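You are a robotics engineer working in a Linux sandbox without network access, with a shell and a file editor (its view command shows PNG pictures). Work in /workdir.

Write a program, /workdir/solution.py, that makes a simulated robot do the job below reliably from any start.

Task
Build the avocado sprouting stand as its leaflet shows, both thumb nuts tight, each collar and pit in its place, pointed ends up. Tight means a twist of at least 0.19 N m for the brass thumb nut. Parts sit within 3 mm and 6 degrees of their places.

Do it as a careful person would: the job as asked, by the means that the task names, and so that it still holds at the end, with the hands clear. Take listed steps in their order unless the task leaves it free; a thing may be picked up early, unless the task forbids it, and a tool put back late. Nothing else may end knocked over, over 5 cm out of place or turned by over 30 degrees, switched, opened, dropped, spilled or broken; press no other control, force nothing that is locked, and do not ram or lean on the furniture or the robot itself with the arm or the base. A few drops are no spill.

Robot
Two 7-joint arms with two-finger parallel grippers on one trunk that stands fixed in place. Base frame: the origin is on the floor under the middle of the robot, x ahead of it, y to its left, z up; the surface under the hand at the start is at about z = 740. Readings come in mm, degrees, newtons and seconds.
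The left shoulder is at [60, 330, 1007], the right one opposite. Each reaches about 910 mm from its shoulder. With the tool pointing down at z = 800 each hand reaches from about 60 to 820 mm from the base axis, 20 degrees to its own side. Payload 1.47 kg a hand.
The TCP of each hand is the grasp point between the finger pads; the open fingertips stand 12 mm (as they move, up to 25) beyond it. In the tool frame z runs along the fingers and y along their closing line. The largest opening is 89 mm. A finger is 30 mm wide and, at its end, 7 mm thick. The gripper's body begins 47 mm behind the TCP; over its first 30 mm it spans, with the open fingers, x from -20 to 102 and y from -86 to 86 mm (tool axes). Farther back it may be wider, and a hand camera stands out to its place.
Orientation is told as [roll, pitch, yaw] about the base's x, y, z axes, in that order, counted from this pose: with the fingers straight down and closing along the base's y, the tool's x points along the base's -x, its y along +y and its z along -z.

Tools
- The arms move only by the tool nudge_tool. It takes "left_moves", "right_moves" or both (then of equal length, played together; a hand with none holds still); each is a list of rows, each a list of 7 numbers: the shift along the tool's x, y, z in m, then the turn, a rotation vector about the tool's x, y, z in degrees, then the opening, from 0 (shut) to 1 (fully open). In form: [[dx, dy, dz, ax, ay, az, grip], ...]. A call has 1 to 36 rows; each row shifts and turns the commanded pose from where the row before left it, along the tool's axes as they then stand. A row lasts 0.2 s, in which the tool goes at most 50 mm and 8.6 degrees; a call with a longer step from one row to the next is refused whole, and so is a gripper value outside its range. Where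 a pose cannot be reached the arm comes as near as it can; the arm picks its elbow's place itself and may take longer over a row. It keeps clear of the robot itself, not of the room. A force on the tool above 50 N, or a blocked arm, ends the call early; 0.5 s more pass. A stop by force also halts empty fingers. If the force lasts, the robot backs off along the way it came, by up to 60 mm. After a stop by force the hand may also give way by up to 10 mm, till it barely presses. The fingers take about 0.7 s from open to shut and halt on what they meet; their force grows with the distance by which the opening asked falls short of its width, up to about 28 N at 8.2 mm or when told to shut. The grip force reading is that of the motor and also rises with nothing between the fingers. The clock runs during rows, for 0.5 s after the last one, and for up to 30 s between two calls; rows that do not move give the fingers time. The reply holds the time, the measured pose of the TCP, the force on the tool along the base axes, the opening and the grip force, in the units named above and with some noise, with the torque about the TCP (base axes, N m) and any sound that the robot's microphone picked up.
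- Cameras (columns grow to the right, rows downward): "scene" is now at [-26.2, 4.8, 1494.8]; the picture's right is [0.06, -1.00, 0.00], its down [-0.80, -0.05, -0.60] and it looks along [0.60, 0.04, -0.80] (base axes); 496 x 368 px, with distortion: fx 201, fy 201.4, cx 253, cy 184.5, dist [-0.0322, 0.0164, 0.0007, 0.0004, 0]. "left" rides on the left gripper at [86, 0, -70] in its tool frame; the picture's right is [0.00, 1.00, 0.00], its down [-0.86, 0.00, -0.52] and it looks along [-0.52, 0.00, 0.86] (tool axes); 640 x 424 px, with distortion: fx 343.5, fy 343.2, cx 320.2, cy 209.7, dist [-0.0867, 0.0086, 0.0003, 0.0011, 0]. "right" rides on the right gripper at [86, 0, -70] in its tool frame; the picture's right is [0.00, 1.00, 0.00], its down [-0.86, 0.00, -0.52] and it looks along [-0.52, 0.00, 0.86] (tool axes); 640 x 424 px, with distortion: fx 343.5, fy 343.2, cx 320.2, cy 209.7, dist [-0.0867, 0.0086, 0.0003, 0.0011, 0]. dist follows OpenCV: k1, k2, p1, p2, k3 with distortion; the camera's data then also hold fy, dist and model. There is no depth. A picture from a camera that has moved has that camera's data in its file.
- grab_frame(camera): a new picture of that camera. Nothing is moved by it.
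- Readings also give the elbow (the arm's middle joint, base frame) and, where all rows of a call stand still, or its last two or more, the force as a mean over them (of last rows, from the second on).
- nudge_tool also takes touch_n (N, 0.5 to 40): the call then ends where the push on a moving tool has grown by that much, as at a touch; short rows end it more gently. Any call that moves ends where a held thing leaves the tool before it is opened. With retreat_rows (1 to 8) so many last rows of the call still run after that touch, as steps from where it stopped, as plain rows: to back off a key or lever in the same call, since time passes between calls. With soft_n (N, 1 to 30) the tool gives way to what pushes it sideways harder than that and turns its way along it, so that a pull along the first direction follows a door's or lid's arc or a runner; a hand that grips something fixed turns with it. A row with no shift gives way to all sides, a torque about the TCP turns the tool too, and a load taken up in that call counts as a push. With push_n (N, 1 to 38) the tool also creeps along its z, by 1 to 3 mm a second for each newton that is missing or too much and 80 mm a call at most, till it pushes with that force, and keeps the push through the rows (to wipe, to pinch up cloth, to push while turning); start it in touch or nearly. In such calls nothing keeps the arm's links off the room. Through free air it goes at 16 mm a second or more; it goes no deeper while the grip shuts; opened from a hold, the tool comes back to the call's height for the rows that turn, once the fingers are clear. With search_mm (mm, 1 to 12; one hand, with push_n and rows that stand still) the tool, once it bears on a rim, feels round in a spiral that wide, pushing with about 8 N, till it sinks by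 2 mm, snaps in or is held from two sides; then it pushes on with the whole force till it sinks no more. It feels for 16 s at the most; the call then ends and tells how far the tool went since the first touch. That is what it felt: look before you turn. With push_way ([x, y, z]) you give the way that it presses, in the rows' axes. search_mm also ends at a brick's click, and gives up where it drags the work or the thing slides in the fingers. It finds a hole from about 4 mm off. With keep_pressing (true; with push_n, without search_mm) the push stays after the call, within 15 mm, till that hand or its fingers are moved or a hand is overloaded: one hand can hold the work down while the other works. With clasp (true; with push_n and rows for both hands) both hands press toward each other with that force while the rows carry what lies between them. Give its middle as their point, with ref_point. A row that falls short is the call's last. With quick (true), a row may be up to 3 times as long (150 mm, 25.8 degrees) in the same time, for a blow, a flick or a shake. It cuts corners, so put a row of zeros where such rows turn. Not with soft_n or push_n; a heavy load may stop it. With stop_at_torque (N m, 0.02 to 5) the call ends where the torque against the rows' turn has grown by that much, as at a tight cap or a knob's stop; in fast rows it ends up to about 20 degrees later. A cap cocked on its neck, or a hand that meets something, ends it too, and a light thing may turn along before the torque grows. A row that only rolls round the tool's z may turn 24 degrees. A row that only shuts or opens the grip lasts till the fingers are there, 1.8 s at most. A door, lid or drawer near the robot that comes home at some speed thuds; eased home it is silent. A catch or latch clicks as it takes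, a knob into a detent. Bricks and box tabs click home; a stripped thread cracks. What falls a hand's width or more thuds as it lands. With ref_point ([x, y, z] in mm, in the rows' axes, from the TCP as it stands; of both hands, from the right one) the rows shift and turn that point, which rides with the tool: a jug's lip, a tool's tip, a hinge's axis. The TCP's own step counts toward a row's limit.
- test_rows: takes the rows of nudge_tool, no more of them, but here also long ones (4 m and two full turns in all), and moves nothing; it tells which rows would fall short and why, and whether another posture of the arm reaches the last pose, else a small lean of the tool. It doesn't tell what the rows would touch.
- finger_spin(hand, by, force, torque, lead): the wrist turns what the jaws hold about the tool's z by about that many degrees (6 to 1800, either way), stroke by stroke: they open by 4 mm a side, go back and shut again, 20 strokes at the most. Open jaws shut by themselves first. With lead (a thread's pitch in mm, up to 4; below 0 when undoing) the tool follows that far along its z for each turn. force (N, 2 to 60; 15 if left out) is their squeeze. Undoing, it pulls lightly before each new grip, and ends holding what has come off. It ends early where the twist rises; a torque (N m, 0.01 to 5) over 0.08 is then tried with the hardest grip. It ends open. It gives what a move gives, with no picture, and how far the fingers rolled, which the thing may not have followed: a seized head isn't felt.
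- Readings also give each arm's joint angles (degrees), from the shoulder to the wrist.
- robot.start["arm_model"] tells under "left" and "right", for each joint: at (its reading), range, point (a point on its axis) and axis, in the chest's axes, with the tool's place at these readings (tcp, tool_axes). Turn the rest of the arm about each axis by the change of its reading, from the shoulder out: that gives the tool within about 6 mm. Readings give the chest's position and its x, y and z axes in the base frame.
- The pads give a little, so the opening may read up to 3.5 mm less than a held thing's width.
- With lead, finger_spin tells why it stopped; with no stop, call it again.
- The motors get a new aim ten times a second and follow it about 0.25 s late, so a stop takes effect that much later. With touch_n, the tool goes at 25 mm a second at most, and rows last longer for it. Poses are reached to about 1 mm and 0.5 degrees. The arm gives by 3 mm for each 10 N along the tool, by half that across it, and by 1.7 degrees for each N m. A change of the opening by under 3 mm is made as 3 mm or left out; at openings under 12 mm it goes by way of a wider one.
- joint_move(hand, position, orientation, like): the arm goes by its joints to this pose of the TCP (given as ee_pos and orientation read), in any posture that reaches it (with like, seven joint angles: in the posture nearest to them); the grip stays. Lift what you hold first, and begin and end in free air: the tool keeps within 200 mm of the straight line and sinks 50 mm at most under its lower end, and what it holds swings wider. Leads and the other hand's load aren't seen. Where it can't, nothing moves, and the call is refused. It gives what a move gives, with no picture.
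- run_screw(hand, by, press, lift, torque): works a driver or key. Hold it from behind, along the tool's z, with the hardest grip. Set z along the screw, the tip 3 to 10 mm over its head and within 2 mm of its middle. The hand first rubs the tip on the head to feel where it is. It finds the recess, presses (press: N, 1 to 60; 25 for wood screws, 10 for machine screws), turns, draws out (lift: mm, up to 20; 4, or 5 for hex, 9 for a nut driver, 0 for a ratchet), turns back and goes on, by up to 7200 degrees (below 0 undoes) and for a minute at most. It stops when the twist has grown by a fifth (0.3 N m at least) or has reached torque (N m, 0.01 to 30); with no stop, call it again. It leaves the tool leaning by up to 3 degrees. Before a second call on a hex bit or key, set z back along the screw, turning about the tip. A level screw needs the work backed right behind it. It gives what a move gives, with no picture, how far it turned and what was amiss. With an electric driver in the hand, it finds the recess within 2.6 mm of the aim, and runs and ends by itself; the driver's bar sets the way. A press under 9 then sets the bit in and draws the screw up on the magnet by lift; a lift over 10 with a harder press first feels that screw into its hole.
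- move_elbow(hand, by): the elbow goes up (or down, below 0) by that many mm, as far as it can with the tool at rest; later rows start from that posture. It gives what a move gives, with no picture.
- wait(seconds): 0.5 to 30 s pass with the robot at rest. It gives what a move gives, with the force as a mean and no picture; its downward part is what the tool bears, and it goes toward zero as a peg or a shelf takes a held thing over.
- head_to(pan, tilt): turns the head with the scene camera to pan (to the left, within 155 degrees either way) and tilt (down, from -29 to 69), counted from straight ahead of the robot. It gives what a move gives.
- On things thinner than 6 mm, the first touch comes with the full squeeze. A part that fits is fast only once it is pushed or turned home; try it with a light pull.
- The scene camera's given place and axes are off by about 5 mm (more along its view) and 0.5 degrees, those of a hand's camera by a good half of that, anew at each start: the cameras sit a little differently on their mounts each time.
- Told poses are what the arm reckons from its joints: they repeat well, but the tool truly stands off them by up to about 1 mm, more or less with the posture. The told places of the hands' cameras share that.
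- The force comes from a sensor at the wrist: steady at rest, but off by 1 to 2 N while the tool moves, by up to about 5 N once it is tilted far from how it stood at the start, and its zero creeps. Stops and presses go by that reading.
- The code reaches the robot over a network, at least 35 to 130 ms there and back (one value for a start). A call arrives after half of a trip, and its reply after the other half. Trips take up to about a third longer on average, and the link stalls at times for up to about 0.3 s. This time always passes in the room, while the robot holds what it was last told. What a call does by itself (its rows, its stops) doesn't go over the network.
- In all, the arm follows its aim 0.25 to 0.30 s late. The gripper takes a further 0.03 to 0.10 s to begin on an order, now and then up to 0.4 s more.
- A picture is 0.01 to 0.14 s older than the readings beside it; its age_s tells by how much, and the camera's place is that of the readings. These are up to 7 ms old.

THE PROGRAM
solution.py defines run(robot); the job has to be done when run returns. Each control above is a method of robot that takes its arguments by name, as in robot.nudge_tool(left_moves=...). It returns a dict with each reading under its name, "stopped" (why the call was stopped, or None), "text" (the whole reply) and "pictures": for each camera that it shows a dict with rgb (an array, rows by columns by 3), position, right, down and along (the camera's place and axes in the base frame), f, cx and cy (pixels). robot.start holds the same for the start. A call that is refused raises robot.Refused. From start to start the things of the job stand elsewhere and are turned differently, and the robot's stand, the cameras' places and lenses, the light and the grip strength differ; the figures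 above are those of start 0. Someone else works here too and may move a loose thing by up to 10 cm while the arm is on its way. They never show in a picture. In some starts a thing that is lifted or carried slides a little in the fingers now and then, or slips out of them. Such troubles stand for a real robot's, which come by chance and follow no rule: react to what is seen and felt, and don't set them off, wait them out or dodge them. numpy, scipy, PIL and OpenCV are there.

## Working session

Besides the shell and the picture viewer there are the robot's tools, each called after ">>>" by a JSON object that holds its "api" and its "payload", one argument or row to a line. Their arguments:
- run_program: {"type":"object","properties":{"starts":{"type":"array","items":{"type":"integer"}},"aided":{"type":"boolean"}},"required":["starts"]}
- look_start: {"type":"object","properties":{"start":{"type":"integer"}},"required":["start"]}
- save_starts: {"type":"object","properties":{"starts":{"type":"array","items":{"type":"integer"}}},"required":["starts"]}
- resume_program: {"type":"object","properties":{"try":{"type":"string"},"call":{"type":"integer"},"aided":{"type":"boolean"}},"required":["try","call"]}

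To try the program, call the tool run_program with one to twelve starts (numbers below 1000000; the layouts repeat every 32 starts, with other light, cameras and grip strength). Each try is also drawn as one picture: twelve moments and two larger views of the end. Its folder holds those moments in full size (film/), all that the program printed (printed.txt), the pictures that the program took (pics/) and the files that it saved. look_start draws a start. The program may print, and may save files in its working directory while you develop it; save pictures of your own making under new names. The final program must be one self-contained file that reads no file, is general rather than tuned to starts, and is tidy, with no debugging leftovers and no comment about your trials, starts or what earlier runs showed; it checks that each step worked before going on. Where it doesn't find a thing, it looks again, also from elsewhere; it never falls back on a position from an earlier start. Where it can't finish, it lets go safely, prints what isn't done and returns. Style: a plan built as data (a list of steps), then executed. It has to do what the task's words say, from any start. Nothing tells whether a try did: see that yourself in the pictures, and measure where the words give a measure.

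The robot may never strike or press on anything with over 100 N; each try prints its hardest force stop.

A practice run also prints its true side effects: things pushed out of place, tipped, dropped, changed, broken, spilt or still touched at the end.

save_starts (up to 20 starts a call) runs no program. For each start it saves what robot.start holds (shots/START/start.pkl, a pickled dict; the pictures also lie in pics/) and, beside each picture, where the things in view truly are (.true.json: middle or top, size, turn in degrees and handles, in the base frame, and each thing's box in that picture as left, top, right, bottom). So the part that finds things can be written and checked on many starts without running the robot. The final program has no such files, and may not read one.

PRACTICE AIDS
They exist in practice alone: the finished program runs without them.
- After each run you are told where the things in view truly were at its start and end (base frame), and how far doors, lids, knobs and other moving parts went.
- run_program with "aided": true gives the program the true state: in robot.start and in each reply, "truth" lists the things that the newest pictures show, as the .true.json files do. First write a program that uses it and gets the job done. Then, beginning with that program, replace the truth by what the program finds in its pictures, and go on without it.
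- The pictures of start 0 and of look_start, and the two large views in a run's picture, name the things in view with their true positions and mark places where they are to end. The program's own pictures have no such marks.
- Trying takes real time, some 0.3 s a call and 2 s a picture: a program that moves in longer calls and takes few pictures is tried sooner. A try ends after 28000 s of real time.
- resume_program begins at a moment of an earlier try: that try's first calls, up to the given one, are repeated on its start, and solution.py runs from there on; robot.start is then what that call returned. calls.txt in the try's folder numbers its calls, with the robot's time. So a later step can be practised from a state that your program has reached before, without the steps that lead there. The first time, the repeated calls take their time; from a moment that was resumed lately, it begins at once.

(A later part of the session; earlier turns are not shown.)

View /workdir/pics/m10.png

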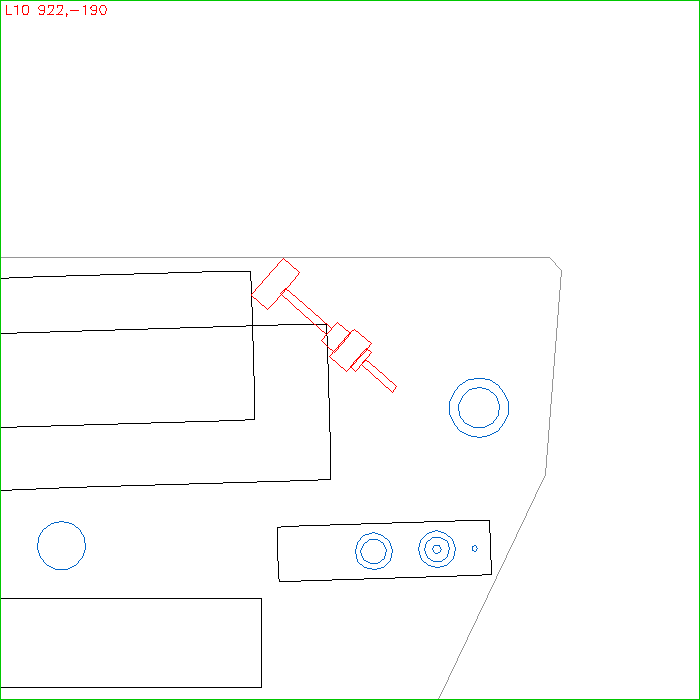

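>>> {"api": "run_program", "payload": {
  "starts": [226,229,230,232,235,236,238,239]
}}

```text
start 226: the program ran to its end; ended at 1164 s after 458 calls; force stops 0; side effects: none; picture: runs/026_start226/film.png
truly, at the start (base frame, mm): sprouting stand base middle [649.0, -10.0, 751.0], turned -89.0 degrees; stand post middle [522.0, 237.0, 791.0], turned -99.0 degrees; stand post middle [513.0, 182.0, 791.0], turned -99.0 degrees; vase rail middle [442.0, -61.0, 755.0], turned -58.0 degrees; glass vase middle [599.0, 292.0, 790.0], turned -170.0 degrees; white pit collar middle [484.0, -372.0, 749.0], turned -95.0 degrees; bare avocado pit middle [725.0, -290.0, 809.0], turned -97.0 degrees; glass vase middle [402.0, 127.0, 790.0], turned 54.0 degrees; teal pit collar middle [565.0, -316.0, 749.0], turned 146.0 degrees; sprouted avocado pit middle [718.0, -350.0, 807.0], turned -97.0 degrees; glass vase middle [785.0, 279.0, 790.0], turned -165.0 degrees; yellow pit collar middle [745.0, -149.0, 749.0], turned 92.0 degrees; leafy avocado pit middle [499.0, -266.0, 758.0], turned 141.0 degrees; bamboo stake middle [714.0, -385.0, 852.0], turned -97.0 degrees; brass thumb nut middle [339.0, 282.0, 748.0], turned 26.0 degrees; brass thumb nut middle [591.0, 221.0, 748.0], turned -116.0 degrees
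truly, at the end (base frame, mm): sprouting stand base middle [648.0, -9.0, 751.0], turned -90.0 degrees; stand post middle [649.0, -139.0, 793.0], turned 178.0 degrees; stand post middle [648.0, 121.0, 793.0], turned -2.0 degrees; vase rail middle [649.0, -9.0, 824.0], turned -90.0 degrees; glass vase middle [649.0, -9.0, 806.0], turned 145.0 degrees; white pit collar middle [648.0, 69.0, 857.0], turned -49.0 degrees; bare avocado pit middle [649.0, 69.0, 874.0], turned -82.0 degrees; glass vase middle [649.0, 69.0, 806.0], turned 24.0 degrees; teal pit collar middle [649.0, -10.0, 857.0], turned -170.0 degrees; sprouted avocado pit middle [649.0, -10.0, 871.0], turned -7.0 degrees; glass vase middle [649.0, -88.0, 806.0], turned 135.0 degrees; yellow pit collar middle [649.0, -88.0, 857.0], turned -148.0 degrees; leafy avocado pit middle [647.0, -88.0, 893.0], turned 151.0 degrees; bamboo stake middle [670.0, -49.0, 846.0], turned -26.0 degrees; brass thumb nut middle [648.0, 121.0, 837.0], turned 11.0 degrees; brass thumb nut middle [649.0, -139.0, 837.0], turned -116.0 degrees
The stand is built.

start 229: the program ran to its end; ended at 1065 s after 397 calls; force stops 0; side effects: none; picture: runs/026_start229/film.png
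truly, at the start (base frame, mm): sprouting stand base middle [634.0, 2.0, 751.0], turned -88.0 degrees; stand post middle [542.0, 249.0, 791.0], turned -97.0 degrees; stand post middle [535.0, 193.0, 791.0], turned -97.0 degrees; vase rail middle [458.0, -188.0, 744.0], turned -72.0 degrees; glass vase middle [437.0, 69.0, 790.0], turned 56.0 degrees; white pit collar middle [825.0, -295.0, 749.0], turned 7.0 degrees; bare avocado pit middle [678.0, -283.0, 809.0], turned -94.0 degrees; glass vase middle [727.0, 152.0, 790.0], turned 99.0 degrees; teal pit collar middle [739.0, -47.0, 749.0], turned -148.0 degrees; sprouted avocado pit middle [675.0, -343.0, 807.0], turned -94.0 degrees; glass vase middle [620.0, 212.0, 790.0], turned -35.0 degrees; yellow pit collar middle [563.0, -318.0, 749.0], turned -170.0 degrees; leafy avocado pit middle [568.0, -183.0, 758.0], turned 82.0 degrees; bamboo stake middle [672.0, -379.0, 852.0], turned -94.0 degrees; brass thumb nut middle [396.0, 199.0, 748.0], turned 111.0 degrees; brass thumb nut middle [577.0, 343.0, 748.0], turned -135.0 degrees
truly, at the end (base frame, mm): sprouting stand base middle [633.0, 2.0, 751.0], turned -88.0 degrees; stand post middle [638.0, -127.0, 793.0], turned -91.0 degrees; stand post middle [628.0, 132.0, 793.0], turned -90.0 degrees; vase rail middle [633.0, 2.0, 824.0], turned -88.0 degrees; glass vase middle [630.0, 80.0, 806.0], turned 28.0 degrees; white pit collar middle [630.0, 80.0, 857.0], turned 55.0 degrees; bare avocado pit middle [630.0, 80.0, 874.0], turned -136.0 degrees; glass vase middle [637.0, -75.0, 806.0], turned 57.0 degrees; teal pit collar middle [633.0, 3.0, 857.0], turned -116.0 degrees; sprouted avocado pit middle [633.0, 3.0, 871.0], turned 13.0 degrees; glass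 vase middle [634.0, 3.0, 806.0], turned -62.0 degrees; yellow pit collar middle [637.0, -76.0, 857.0], turned -167.0 degrees; leafy avocado pit middle [635.0, -79.0, 893.0], turned -95.0 degrees; bamboo stake middle [655.0, -36.0, 846.0], turned -33.0 degrees; brass thumb nut middle [628.0, 132.0, 837.0], turned 97.0 degrees; brass thumb nut middle [638.0, -127.0, 837.0], turned 149.0 degrees
The stand is built.

start 230: the program ran to its end; ended at 1063 s after 409 calls; force stops 0; side effects: none; picture: runs/026_start230/film.png
truly, at the start (base frame, mm): sprouting stand base middle [642.0, -5.0, 751.0], turned -91.0 degrees; stand post middle [495.0, 268.0, 791.0], turned -110.0 degrees; stand post middle [476.0, 215.0, 791.0], turned -110.0 degrees; vase rail middle [398.0, 145.0, 744.0], turned -92.0 degrees; glass vase middle [624.0, 212.0, 790.0], turned 31.0 degrees; white pit collar middle [518.0, -229.0, 749.0], turned 59.0 degrees; bare avocado pit middle [740.0, -288.0, 809.0], turned -85.0 degrees; glass vase middle [691.0, 385.0, 790.0], turned -43.0 degrees; teal pit collar middle [644.0, -243.0, 749.0], turned -33.0 degrees; sprouted avocado pit middle [744.0, -347.0, 807.0], turned -85.0 degrees; glass vase middle [735.0, 105.0, 790.0], turned 158.0 degrees; yellow pit collar middle [501.0, -363.0, 749.0], turned 158.0 degrees; leafy avocado pit middle [724.0, -91.0, 757.0], turned -165.0 degrees; brass thumb nut middle [781.0, 253.0, 748.0], turned 91.0 degrees; brass thumb nut middle [509.0, 395.0, 748.0], turned -96.0 degrees; post holder middle [485.0, 242.0, 750.0], turned -110.0 degrees
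truly, at the end (base frame, mm): sprouting stand base middle [641.0, -5.0, 751.0], turned -92.0 degrees; stand post middle [645.0, 125.0, 793.0], turned 176.0 degrees; stand post middle [638.0, -135.0, 793.0], turned 176.0 degrees; vase rail middle [641.0, -4.0, 824.0], turned -91.0 degrees; glass vase middle [643.0, 73.0, 806.0], turned -16.0 degrees; white pit collar middle [644.0, 73.0, 857.0], turned 68.0 degrees; bare avocado pit middle [644.0, 73.0, 874.0], turned -117.0 degrees; glass vase middle [641.0, -5.0, 806.0], turned -89.0 degrees; teal pit collar middle [642.0, -6.0, 857.0], turned -9.0 degrees; sprouted avocado pit middle [641.0, -6.0, 871.0], turned 5.0 degrees; glass vase middle [639.0, -83.0, 806.0], turned 108.0 degrees; yellow pit collar middle [639.0, -82.0, 857.0], turned -158.0 degrees; leafy avocado pit middle [637.0, -82.0, 893.0], turned 159.0 degrees; bamboo stake middle [661.0, -44.0, 846.0], turned -23.0 degrees; brass thumb nut middle [638.0, -135.0, 837.0], turned -6.0 degrees; brass thumb nut middle [645.0, 125.0, 837.0], turned -145.0 degrees
The stand is built.

start 232: the program ran to its end; ended at 1579 s after 648 calls; force stops 0; side effects: none; picture: runs/026_start232/film.png
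truly, at the start (base frame, mm): sprouting stand base middle [654.0, -18.0, 751.0], turned -95.0 degrees; stand post middle [548.0, 254.0, 791.0], turned -87.0 degrees; stand post middle [551.0, 198.0, 791.0], turned -87.0 degrees; vase rail middle [541.0, -74.0, 762.0], turned 92.0 degrees; glass vase middle [748.0, -90.0, 790.0], turned 89.0 degrees; white pit collar middle [544.0, -269.0, 749.0], turned 11.0 degrees; bare avocado pit middle [731.0, -342.0, 809.0], turned -93.0 degrees; glass vase middle [675.0, 184.0, 790.0], turned -85.0 degrees; teal pit collar middle [545.0, -381.0, 749.0], turned -29.0 degrees; sprouted avocado pit middle [728.0, -402.0, 807.0], turned -93.0 degrees; glass vase middle [415.0, 61.0, 790.0], turned -178.0 degrees; yellow pit collar middle [395.0, -80.0, 749.0], turned -97.0 degrees; leafy avocado pit middle [787.0, -478.0, 755.0], turned -33.0 degrees; bamboo stake middle [726.0, -437.0, 852.0], turned -93.0 degrees; brass thumb nut middle [689.0, 309.0, 748.0], turned -118.0 degrees; brass thumb nut middle [627.0, 262.0, 748.0], turned 179.0 degrees
truly, at the end (base frame, mm): sprouting stand base middle [666.0, -17.0, 751.0], turned -93.0 degrees; stand post middle [660.0, -147.0, 793.0], turned -96.0 degrees; stand post middle [672.0, 113.0, 793.0], turned -96.0 degrees; vase rail middle [666.0, -17.0, 824.0], turned -92.0 degrees; glass vase middle [662.0, -95.0, 806.0], turned 132.0 degrees; white pit collar middle [669.0, 61.0, 857.0], turned 38.0 degrees; bare avocado pit middle [669.0, 61.0, 874.0], turned -79.0 degrees; glass vase middle [665.0, -17.0, 806.0], turned -117.0 degrees; teal pit collar middle [666.0, -17.0, 857.0], turned 13.0 degrees; sprouted avocado pit middle [666.0, -17.0, 871.0], turned -6.0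 degrees; glass vase middle [669.0, 60.0, 806.0], turned 151.0 degrees; yellow pit collar middle [662.0, -95.0, 857.0], turned -83.0 degrees; leafy avocado pit middle [662.0, -94.0, 893.0], turned 82.0 degrees; bamboo stake middle [685.0, -58.0, 846.0], turned -37.0 degrees; brass thumb nut middle [660.0, -147.0, 837.0], turned 85.0 degrees; brass thumb nut middle [672.0, 113.0, 837.0], turned 101.0 degrees
The stand is built.

start 235: the program ran to its end; ended at 1100 s after 430 calls; force stops 0; side effects: none; picture: runs/026_start235/film.png
truly, at the start (base frame, mm): sprouting stand base middle [646.0, 26.0, 751.0], turned -90.0 degrees; stand post middle [512.0, 240.0, 791.0], turned -87.0 degrees; stand post middle [515.0, 184.0, 791.0], turned -87.0 degrees; vase rail middle [427.0, -113.0, 755.0], turned -17.0 degrees; glass vase middle [419.0, 82.0, 790.0], turned -110.0 degrees; white pit collar middle [562.0, -333.0, 749.0], turned 173.0 degrees; bare avocado pit middle [726.0, -288.0, 809.0], turned -93.0 degrees; glass vase middle [598.0, 230.0, 790.0], turned -32.0 degrees; teal pit collar middle [643.0, -253.0, 749.0], turned -91.0 degrees; sprouted avocado pit middle [722.0, -348.0, 807.0], turned -93.0 degrees; glass vase middle [738.0, 29.0, 790.0], turned 39.0 degrees; yellow pit collar middle [548.0, -252.0, 749.0], turned -97.0 degrees; leafy avocado pit middle [440.0, -227.0, 755.0], turned -123.0 degrees; bamboo stake middle [720.0, -384.0, 852.0], turned -93.0 degrees; brass thumb nut middle [641.0, 398.0, 748.0], turned 87.0 degrees; brass thumb nut middle [534.0, 310.0, 748.0], turned 70.0 degrees
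truly, at the end (base frame, mm): sprouting stand base middle [646.0, 28.0, 751.0], turned -91.0 degrees; stand post middle [643.0, -102.0, 793.0], turned -93.0 degrees; stand post middle [649.0, 158.0, 793.0], turned -3.0 degrees; vase rail middle [646.0, 28.0, 824.0], turned -91.0 degrees; glass vase middle [648.0, 105.0, 806.0], turned -140.0 degrees; white pit collar middle [648.0, 106.0, 857.0], turned -113.0 degrees; bare avocado pit middle [648.0, 106.0, 874.0], turned -80.0 degrees; glass vase middle [646.0, 27.0, 806.0], turned -62.0 degrees; teal pit collar middle [647.0, 28.0, 857.0], turned -62.0 degrees; sprouted avocado pit middle [647.0, 28.0, 871.0], turned -19.0 degrees; glass vase middle [645.0, -49.0, 806.0], turned 8.0 degrees; yellow pit collar middle [645.0, -50.0, 857.0], turned -68.0 degrees; leafy avocado pit middle [648.0, -48.0, 893.0], turned 54.0 degrees; bamboo stake middle [667.0, -11.0, 846.0], turned -111.0 degrees; brass thumb nut middle [649.0, 158.0, 837.0], turned 53.0 degrees; brass thumb nut middle [643.0, -102.0, 837.0], turned -23.0 degrees
The stand is built.

start 236: the program ran to its end; ended at 1125 s after 428 calls; force stops 0; side effects: none; picture: runs/026_start236/film.png
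truly, at the start (base frame, mm): sprouting stand base middle [682.0, 60.0, 751.0], turned -79.0 degrees; stand post middle [501.0, 264.0, 791.0], turned -103.0 degrees; stand post middle [489.0, 210.0, 791.0], turned -103.0 degrees; vase rail middle [437.0, 7.0, 759.0], turned 155.0 degrees; glass vase middle [408.0, 190.0, 790.0], turned -101.0 degrees; white pit collar middle [657.0, -335.0, 749.0], turned -6.0 degrees; bare avocado pit middle [736.0, -300.0, 809.0], turned -88.0 degrees; glass vase middle [638.0, 379.0, 790.0], turned -149.0 degrees; teal pit collar middle [437.0, -267.0, 749.0], turned 41.0 degrees; sprouted avocado pit middle [738.0, -360.0, 807.0], turned -88.0 degrees; glass vase middle [734.0, 259.0, 790.0], turned -25.0 degrees; yellow pit collar middle [408.0, 64.0, 749.0], turned -58.0 degrees; leafy avocado pit middle [609.0, -202.0, 755.0], turned 1.0 degrees; bamboo stake middle [740.0, -395.0, 852.0], turned -88.0 degrees; brass thumb nut middle [380.0, 270.0, 748.0], turned 30.0 degrees; brass thumb nut middle [461.0, 333.0, 748.0], turned 92.0 degrees
truly, at the end (base frame, mm): sprouting stand base middle [680.0, 60.0, 751.0], turned -80.0 degrees; stand post middle [657.0, 188.0, 793.0], turned -172.0 degrees; stand post middle [703.0, -68.0, 793.0], turned -82.0 degrees; vase rail middle [680.0, 60.0, 824.0], turned -79.0 degrees; glass vase middle [667.0, 137.0, 806.0], turned -135.0 degrees; white pit collar middle [667.0, 136.0, 857.0], turned 34.0 degrees; bare avocado pit middle [667.0, 136.0, 874.0], turned -93.0 degrees; glass vase middle [680.0, 61.0, 806.0], turned 178.0 degrees; teal pit collar middle [680.0, 61.0, 857.0], turned 65.0 degrees; sprouted avocado pit middle [680.0, 61.0, 871.0], turned 87.0 degrees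; glass vase middle [695.0, -17.0, 806.0], turned -74.0 degrees; yellow pit collar middle [695.0, -18.0, 857.0], turned -47.0 degrees; leafy avocado pit middle [696.0, -16.0, 893.0], turned 75.0 degrees; bamboo stake middle [707.0, 26.0, 846.0], turned -113.0 degrees; brass thumb nut middle [703.0, -68.0, 837.0], turned -37.0 degrees; brass thumb nut middle [657.0, 188.0, 837.0], turned 56.0 degrees
The stand is built.

start 238: the program ran to its end; ended at 1119 s after 407 calls; force stops 0; side effects: none; picture: runs/026_start238/film.png
truly, at the start (base frame, mm): sprouting stand base middle [633.0, -70.0, 751.0], turned -87.0 degrees; stand post middle [534.0, 189.0, 791.0], turned -77.0 degrees; stand post middle [547.0, 134.0, 791.0], turned -77.0 degrees; vase rail middle [440.0, -116.0, 755.0], turned -87.0 degrees; glass vase middle [733.0, -185.0, 790.0], turned 174.0 degrees; white pit collar middle [661.0, -420.0, 749.0], turned -103.0 degrees; bare avocado pit middle [745.0, -338.0, 809.0], turned -87.0 degrees; glass vase middle [375.0, 146.0, 790.0], turned -105.0 degrees; teal pit collar middle [424.0, -361.0, 749.0], turned 156.0 degrees; sprouted avocado pit middle [749.0, -398.0, 807.0], turned -87.0 degrees; glass vase middle [657.0, 327.0, 790.0], turned 60.0 degrees; yellow pit collar middle [569.0, -350.0, 749.0], turned 105.0 degrees; leafy avocado pit middle [696.0, -290.0, 757.0], turned -7.0 degrees; bamboo stake middle [751.0, -434.0, 852.0], turned -87.0 degrees; brass thumb nut middle [764.0, -90.0, 748.0], turned 52.0 degrees; brass thumb nut middle [687.0, 127.0, 748.0], turned -7.0 degrees
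truly, at the end (base frame, mm): sprouting stand base middle [633.0, -69.0, 751.0], turned -87.0 degrees; stand post middle [641.0, -199.0, 793.0], turned -89.0 degrees; stand post middle [626.0, 61.0, 793.0], turned 1.0 degrees; vase rail middle [633.0, -69.0, 824.0], turned -87.0 degrees; glass vase middle [633.0, -69.0, 806.0], turned -168.0 degrees; white pit collar middle [629.0, 9.0, 857.0], turned -98.0 degrees; bare avocado pit middle [629.0, 9.0, 874.0], turned -98.0 degrees; glass vase middle [629.0, 9.0, 806.0], turned -132.0 degrees; teal pit collar middle [633.0, -69.0, 857.0], turned -156.0 degrees; sprouted avocado pit middle [633.0, -69.0, 871.0], turned -8.0 degrees; glass vase middle [638.0, -147.0, 806.0], turned 3.0 degrees; yellow pit collar middle [638.0, -146.0, 857.0], turned 153.0 degrees; leafy avocado pit middle [639.0, -145.0, 893.0], turned 56.0 degrees; bamboo stake middle [657.0, -107.0, 846.0], turned -145.0 degrees; brass thumb nut middle [641.0, -199.0, 837.0], turned 57.0 degrees; brass thumb nut middle [626.0, 61.0, 837.0], turned -49.0 degrees
The stand is built.

start 239: the program ran to its end; ended at 1108 s after 391 calls; force stops 0; side effects: none; picture: runs/026_start239/film.png
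truly, at the start (base frame, mm): sprouting stand base middle [672.0, -27.0, 751.0], turned -96.0 degrees; stand post middle [577.0, 284.0, 791.0], turned -94.0 degrees; stand post middle [573.0, 228.0, 791.0], turned -94.0 degrees; vase rail middle [473.0, -25.0, 754.0], turned 68.0 degrees; glass vase middle [760.0, 299.0, 790.0], turned -161.0 degrees; white pit collar middle [631.0, -355.0, 749.0], turned 129.0 degrees; bare avocado pit middle [741.0, -285.0, 809.0], turned -90.0 degrees; glass vase middle [449.0, 222.0, 790.0], turned -104.0 degrees; teal pit collar middle [644.0, -258.0, 749.0], turned -84.0 degrees; sprouted avocado pit middle [741.0, -345.0, 807.0], turned -90.0 degrees; glass vase middle [692.0, 218.0, 790.0], turned -46.0 degrees; yellow pit collar middle [547.0, -236.0, 749.0], turned -81.0 degrees; leafy avocado pit middle [796.0, -282.0, 758.0], turned 175.0 degrees; bamboo stake middle [741.0, -380.0, 852.0], turned -90.0 degrees; brass thumb nut middle [497.0, 308.0, 748.0], turned -31.0 degrees; brass thumb nut middle [616.0, 342.0, 748.0], turned 100.0 degrees
truly, at the end (base frame, mm): sprouting stand base middle [671.0, -26.0, 751.0], turned -96.0 degrees; stand post middle [658.0, -156.0, 793.0], turned -99.0 degrees; stand post middle [685.0, 103.0, 793.0], turned -8.0 degrees; vase rail middle [672.0, -26.0, 824.0], turned -96.0 degrees; glass vase middle [663.0, -103.0, 806.0], turned 148.0 degrees; white pit collar middle [680.0, 51.0, 857.0], turned 138.0 degrees; bare avocado pit middle [680.0, 51.0, 874.0], turned -95.0 degrees; glass vase middle [679.0, 51.0, 806.0], turned -154.0 degrees; teal pit collar middle [672.0, -25.0, 857.0], turned -30.0 degrees; sprouted avocado pit middle [672.0, -25.0, 871.0], turned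 -7.0 degrees; glass vase middle [671.0, -25.0, 806.0], turned -84.0 degrees; yellow pit collar middle [664.0, -104.0, 857.0], turned -57.0 degrees; leafy avocado pit middle [663.0, -102.0, 893.0], turned 101.0 degrees; bamboo stake middle [688.0, -67.0, 846.0], turned -35.0 degrees; brass thumb nut middle [685.0, 103.0, 837.0], turned -67.0 degrees; brass thumb nut middle [658.0, -156.0, 837.0], turned 9.0 degrees
The stand is built.
```

```bash
cd /workdir && python dev/sum.py 026 && for r in runs/025* runs/026*; do echo $r $(grep -E "^SITS (bare|sprouted|leafy) True" $r/log.txt | tail -3 | awk '{print $2}' | tr '\n' ' ') $(grep -E "^SITS (bare|sprouted|leafy) True" $r/log.txt | tail -3 | sed -E 's/.*tilt ([0-9.]+).*/\1/' | tr '\n' ' '); done; grep -h -i "finger" runs/026_start229/log.txt | cut -c1-260 | head; cat dev/tail.py | head -60
```

```text
== 026_start226 L2 step14 END t1164 cpu 75 pics 146 The stand is built. 
   pecks POST1 VASE1 
    4:relay NUT; 4:sits1; 13:part has shifted; 13:part has shifted; 13:sits2; 13:part does not sit right; 14:part is not where it was seen; 14:sits1
== 026_start229 L5 step14 END t1065 cpu 57 pics 121 The stand is built. 
   pecks POST3 RAIL1 VASE1 STAK1 
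    2:relay leafy; 3:sits1; 4:relay NUT; 11:sits2; 11:part does not sit right
== 026_start230 L6 step14 END t1063 cpu 64 pics 127 The stand is built. 
   pecks POST1 POST2 VASE1 VASE1 
    4:relay NUT; 4:fingers did not close on part; 4:sits1; 13:relay leafy
== 026_start232 L8 step14 END t1579 cpu 181 pics 210 The stand is built. 
   pecks NUT1 VASE2 
    3:part slipped out of fingers; 4:relay NUT; 4:part slipped out of fingers; 4:relay BASE; 4:relay NUT; 4:relay NUT; 4:relay NUT; 4:sits1; 11:sits2; 11:part does not sit right; 13:relay RACK; 13:part is not where it was seen; 13:relay RACK; 13:sits2; 13:part does not sit right; 14:part is not where it was seen; 14:sits1
== 026_start235 L11 step14 END t1100 cpu 78 pics 124 The stand is built. 
   pecks VASE12 STAK5 
    4:relay NUT; 12:sits2; 12:part does not sit right; 13:sits2; 13:part does not sit right
== 026_start236 L12 step14 END t1125 cpu 60 pics 129 The stand is built. 
   pecks POST1 VASE1 
    3:sits1; 4:sits1; 11:right hand did not get to its pose; 12:sits2; 12:part does not sit right; 14:stand is not where it was; 14:there is no free way for hand
== 026_start238 L14 step14 END t1119 cpu 137 pics 124 The stand is built. 
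   pecks POST3 POST1 
    0:relay RACK; 4:relay NUT; 13:relay leafy; 13:part slipped out of fingers
== 026_start239 L15 step14 END t1108 cpu 108 pics 120 The stand is built. 
   pecks  
    0:relay RACK; 0:relay leafy; 4:relay NUT; 14:sits1
runs/025_start193 bare sprouted leafy 1.2 0.5 0.5
runs/025_start195 bare sprouted leafy 3.5 2.8 3.3
runs/025_start196 bare sprouted leafy 1.7 3.4 1.4
runs/025_start199 bare sprouted leafy 3.0 0.8 0.7
runs/025_start201 bare sprouted leafy 1.4 1.0 0.6
runs/025_start205 bare sprouted leafy 1.4 0.6 2.2
runs/025_start215
runs/025_start223 bare sprouted leafy 4.5 2.4 1.9
runs/026_start226 bare sprouted leafy 1.6 0.6 2.1
runs/026_start229 bare sprouted leafy 3.7 2.3 5.1
runs/026_start230 bare sprouted leafy 2.1 2.9 1.3
runs/026_start232 bare sprouted leafy 1.4 1.5 2.9
runs/026_start235 bare sprouted leafy 0.9 2.5 4.0
runs/026_start236 bare sprouted leafy 3.0 1.3 1.6
runs/026_start238 bare sprouted leafy 2.8 1.8 0.2
runs/026_start239 bare sprouted leafy 2.4 0.7 2.1
  #127 t304 l finger n0 {'by': 1800, 'force': 25, 'torque': 0.25, 'lead': 1.0} p[627.8 132.8 859.8] a[-22.9  -0.   -0.6] F[-0.5  0.3 -0.3] w36.7  
time_s: 303.6 | left_ee_pos: [628.1, 132.9, 860.3] | left_orientation: [-0.6, 0.0, -22.9] | left_ft_force: [-0.5, 0.3, -0.3] | left_mean force: [-0.45, 0.04, -0.15] | left_moment: [-0.07, -0.08, 0.01] | left_gripper_width: 36.7 | left_grasp_force: 0.1 | left_j
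       fingers rolled: 1090.0 | strokes: 7 M [-0.07, -0.08, 0.01]
  #128 t366 l finger n0 {'by': 1800, 'force': 25, 'torque': 0.25, 'lead': 1.0} p[629.  132.2 857.2] a[-22.8   0.1  -0.7] F[-0.5  0.  -0.4] w35.5  
       fingers rolled: 900.0 | strokes: 6 M [0.0, -0.09, 0.01]
  #129 t399 l finger n0 {'by': 1800, 'force': 25, 'torque': 0.25, 'lead': 1.0} p[628.1 132.5 857.4] a[138.7  -0.3   0.4] F[-0.7  0.1 -0.1] w35.9 STOP the twist at the wrist rose to the torque asked for 
       fingers rolled: 183.0 | strokes: 4 | stopped: the twist at the wrist rose to the torque asked for M [-0.03, -0.11, 0.0]
  #167 t527 r finger n0 {'by': 1800, 'force': 25, 'torque': 0.25, 'lead': 1.0} p[ 640.6 -127.1  862.1] a[ 7.5 -0.1 -0.1] F[ 0.  -0.2  0. ] w35.9  
       fingers rolled: 1090.0 | strokes: 7 M [0.03, -0.02, 0.02]
  #168 t589 r finger n0 {'by': 1800, 'force': 25, 'torque': 0.25, 'lead': 1.0} p[ 638.8 -127.   860.9] a[16.7 -0.5 -0. ] F[-0.3 -0.2 -0.3] w36.7  


# ======== development only
import pickle, time, traceback
_LOG=open('log.txt','w')
def log(*a): print(*a,file=_LOG,flush=True)
np.set_printoptions(precision=1,suppress=True,linewidth=200)
NAME={id(v):k for k,v in list(globals().items()) if isinstance(v,Kind)}; NAME.update({id(v):k for d in (COLLARS,PITS) for k,v in d.items()})
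_N={'call':0,'pic':0,'B':None}
def six(T): return np.r_[T[:3,3],rotation_vector(T[:3,:3])]
_call=Link.call
def call(self,control,**a):
    r=_call(self,control,**a); _N['call']+=1
    h=a.get('hand') or ('left' if 'left_moves' in a else 'right')
    o={k:(np.round(v,2).tolist() if k=='push_way' else v) for k,v in a.items() if 'moves' not in k and k not in('hand','like','position','orientation')}
    hand=[x for x in _N['B'].hands if x.name==h][0]
    log(f"  #{_N['call']} t{r['time_s']:.0f} {h[0]} {control[:6]} n{len(a.get(h+'_moves',[]))} {o or ''} p{hand.pose[:3,3]} a{tool_angles(hand.pose[:3,:3])} F{np.array(r[h+'_ft_force'])} w{r[h+'_gripper_width']}",('STOP '+str(r['stopped']).replace('the force on the tool changed by as much as was asked','touch').split('; the commanded')[0].replace('stopped in ','').replace(' (left hand)','').replace(' (right hand)','')) if r['stopped'] else '', 'q%s'%np.array(r[h+'_joint angles']).round().astype(int) if len(a.get(h+'_moves',[]))>7 else '')
    if control=='finger_spin' and not _N.get('fs'): _N['fs']=1; log(r['text'].replace('\n',' | '), [k for k in r if not k.startswith(('left','right'))])
    extra=[l for l in r['text'].split('\n') if not l.startswith(('left_','right_','time_s','chest','head'))and l.strip()]
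    if extra and ('push_n' in a or control=='finger_spin' or any('sound' in l or 'hear' in l for l in extra)): log('      ',' | '.join(extra)[:500], 'M',r[h+'_moment'])
    return r
Link.call=call
_picture=Hand.picture
def picture(self):
    p=_picture(self); _N['call']+=1; _N['pic']+=1; p.n=_N['pic']
    pickle.dump(dict(rgb=p.rgb,told=p.told,told_tool=p.told_tool,focal=p.focal,centre=p.centre,distortion=p.distortion,mount=p.mount.copy(),opening=p.opening,hand=self.name,
        truth=_N.get('truth'),call=_N['call'],held=(NAME[id(self.part.kind)],self.hold) if self.part else None,things=[(NAME[id(t.kind)],t.pose,t.goal) for t in _N['B'].scene.things]),open('p%03d.pkl'%p.n,'wb'))
    return p
Hand.picture=picture
_grab=None
def _wrap(cls,name,before=None,after=None):
    f=getattr(cls,name)
    def g(self,*a,**k):
        if before: before(self,*a,**k)
        r=f(self,*a,**k)
        if after: after(self,r,*a,**k)
        return r
    setattr(cls,name,g)
def _spy(s,r,*a):
    _N['B']=s; g=r.grab_frame
    def grab(**k):
        x=g(**k); _N['truth']=x.get('truth'); return x
    try: r.grab_frame=grab
    except Exception as e: log('nospy',e)
_wrap(Builder,'__init__',before=_spy)
_KIND={NAME[id(v)]:v for v in [*[v for v in list(globals().values()) if isinstance(v,Kind)],*COLLARS.values(),*PITS.values()]}
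def _dump(b,st,tag='s'):
    i=list(PARTS.values()).index(st); _N['step']=i; log('STEP',i,list(PARTS)[i],'t%.1f'%b.link.reply['time_s'],'cpu %.0f'%time.process_time())
    th=[(NAME[id(t.kind)],{k:v for k,v in vars(t).items() if k not in('kind','bounded','boxes')}) for t in b.scene.things]
    pickle.dump(dict(t=b.link.reply['time_s'],things=th,table=b.scene.table,clutter=b.scene.clutter,hands=[dict(mount=h.mount,seats=h.seats,aim=h.aim,asked=h.asked) for h in b.hands]),open(tag+'%02d.pkl'%i,'wb'))
def _load(b,blob):
    import base64
    d=pickle.loads(base64.b64decode(blob)); b.scene.table=d['table']; b.scene.clutter=d.get('clutter',b.scene.clutter); _N['on']=True
    for n,v in d['things']:
        t=b.scene.add(_KIND[n],v['pose']); vars(t).update(v)
        if t.goal is not None: t.goal=[p.goal for p in PARTS.values() if p.kind is t.kind and np.allclose(p.goal,t.goal)][0]
        if n=='BASE': b.scene.base=t
    for h,v in zip(b.hands,d['hands']): vars(h).update(v); h.aim=v.get('aim',h.pose)
_wrap(Builder,'build_in',before=_dump)
_wrap(Scene,'take_stock',before=lambda s,*a,**k:_N.update(on=False),after=lambda s,r,*a,**k:(_N.update(on=True),log('STOCK',[(NAME[id(t.kind)],*t.pose[:3,3].round().astype(int).tolist()) for t in s.things if t.goal is None],[h.mount for h in _N['B'].hands])))
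```

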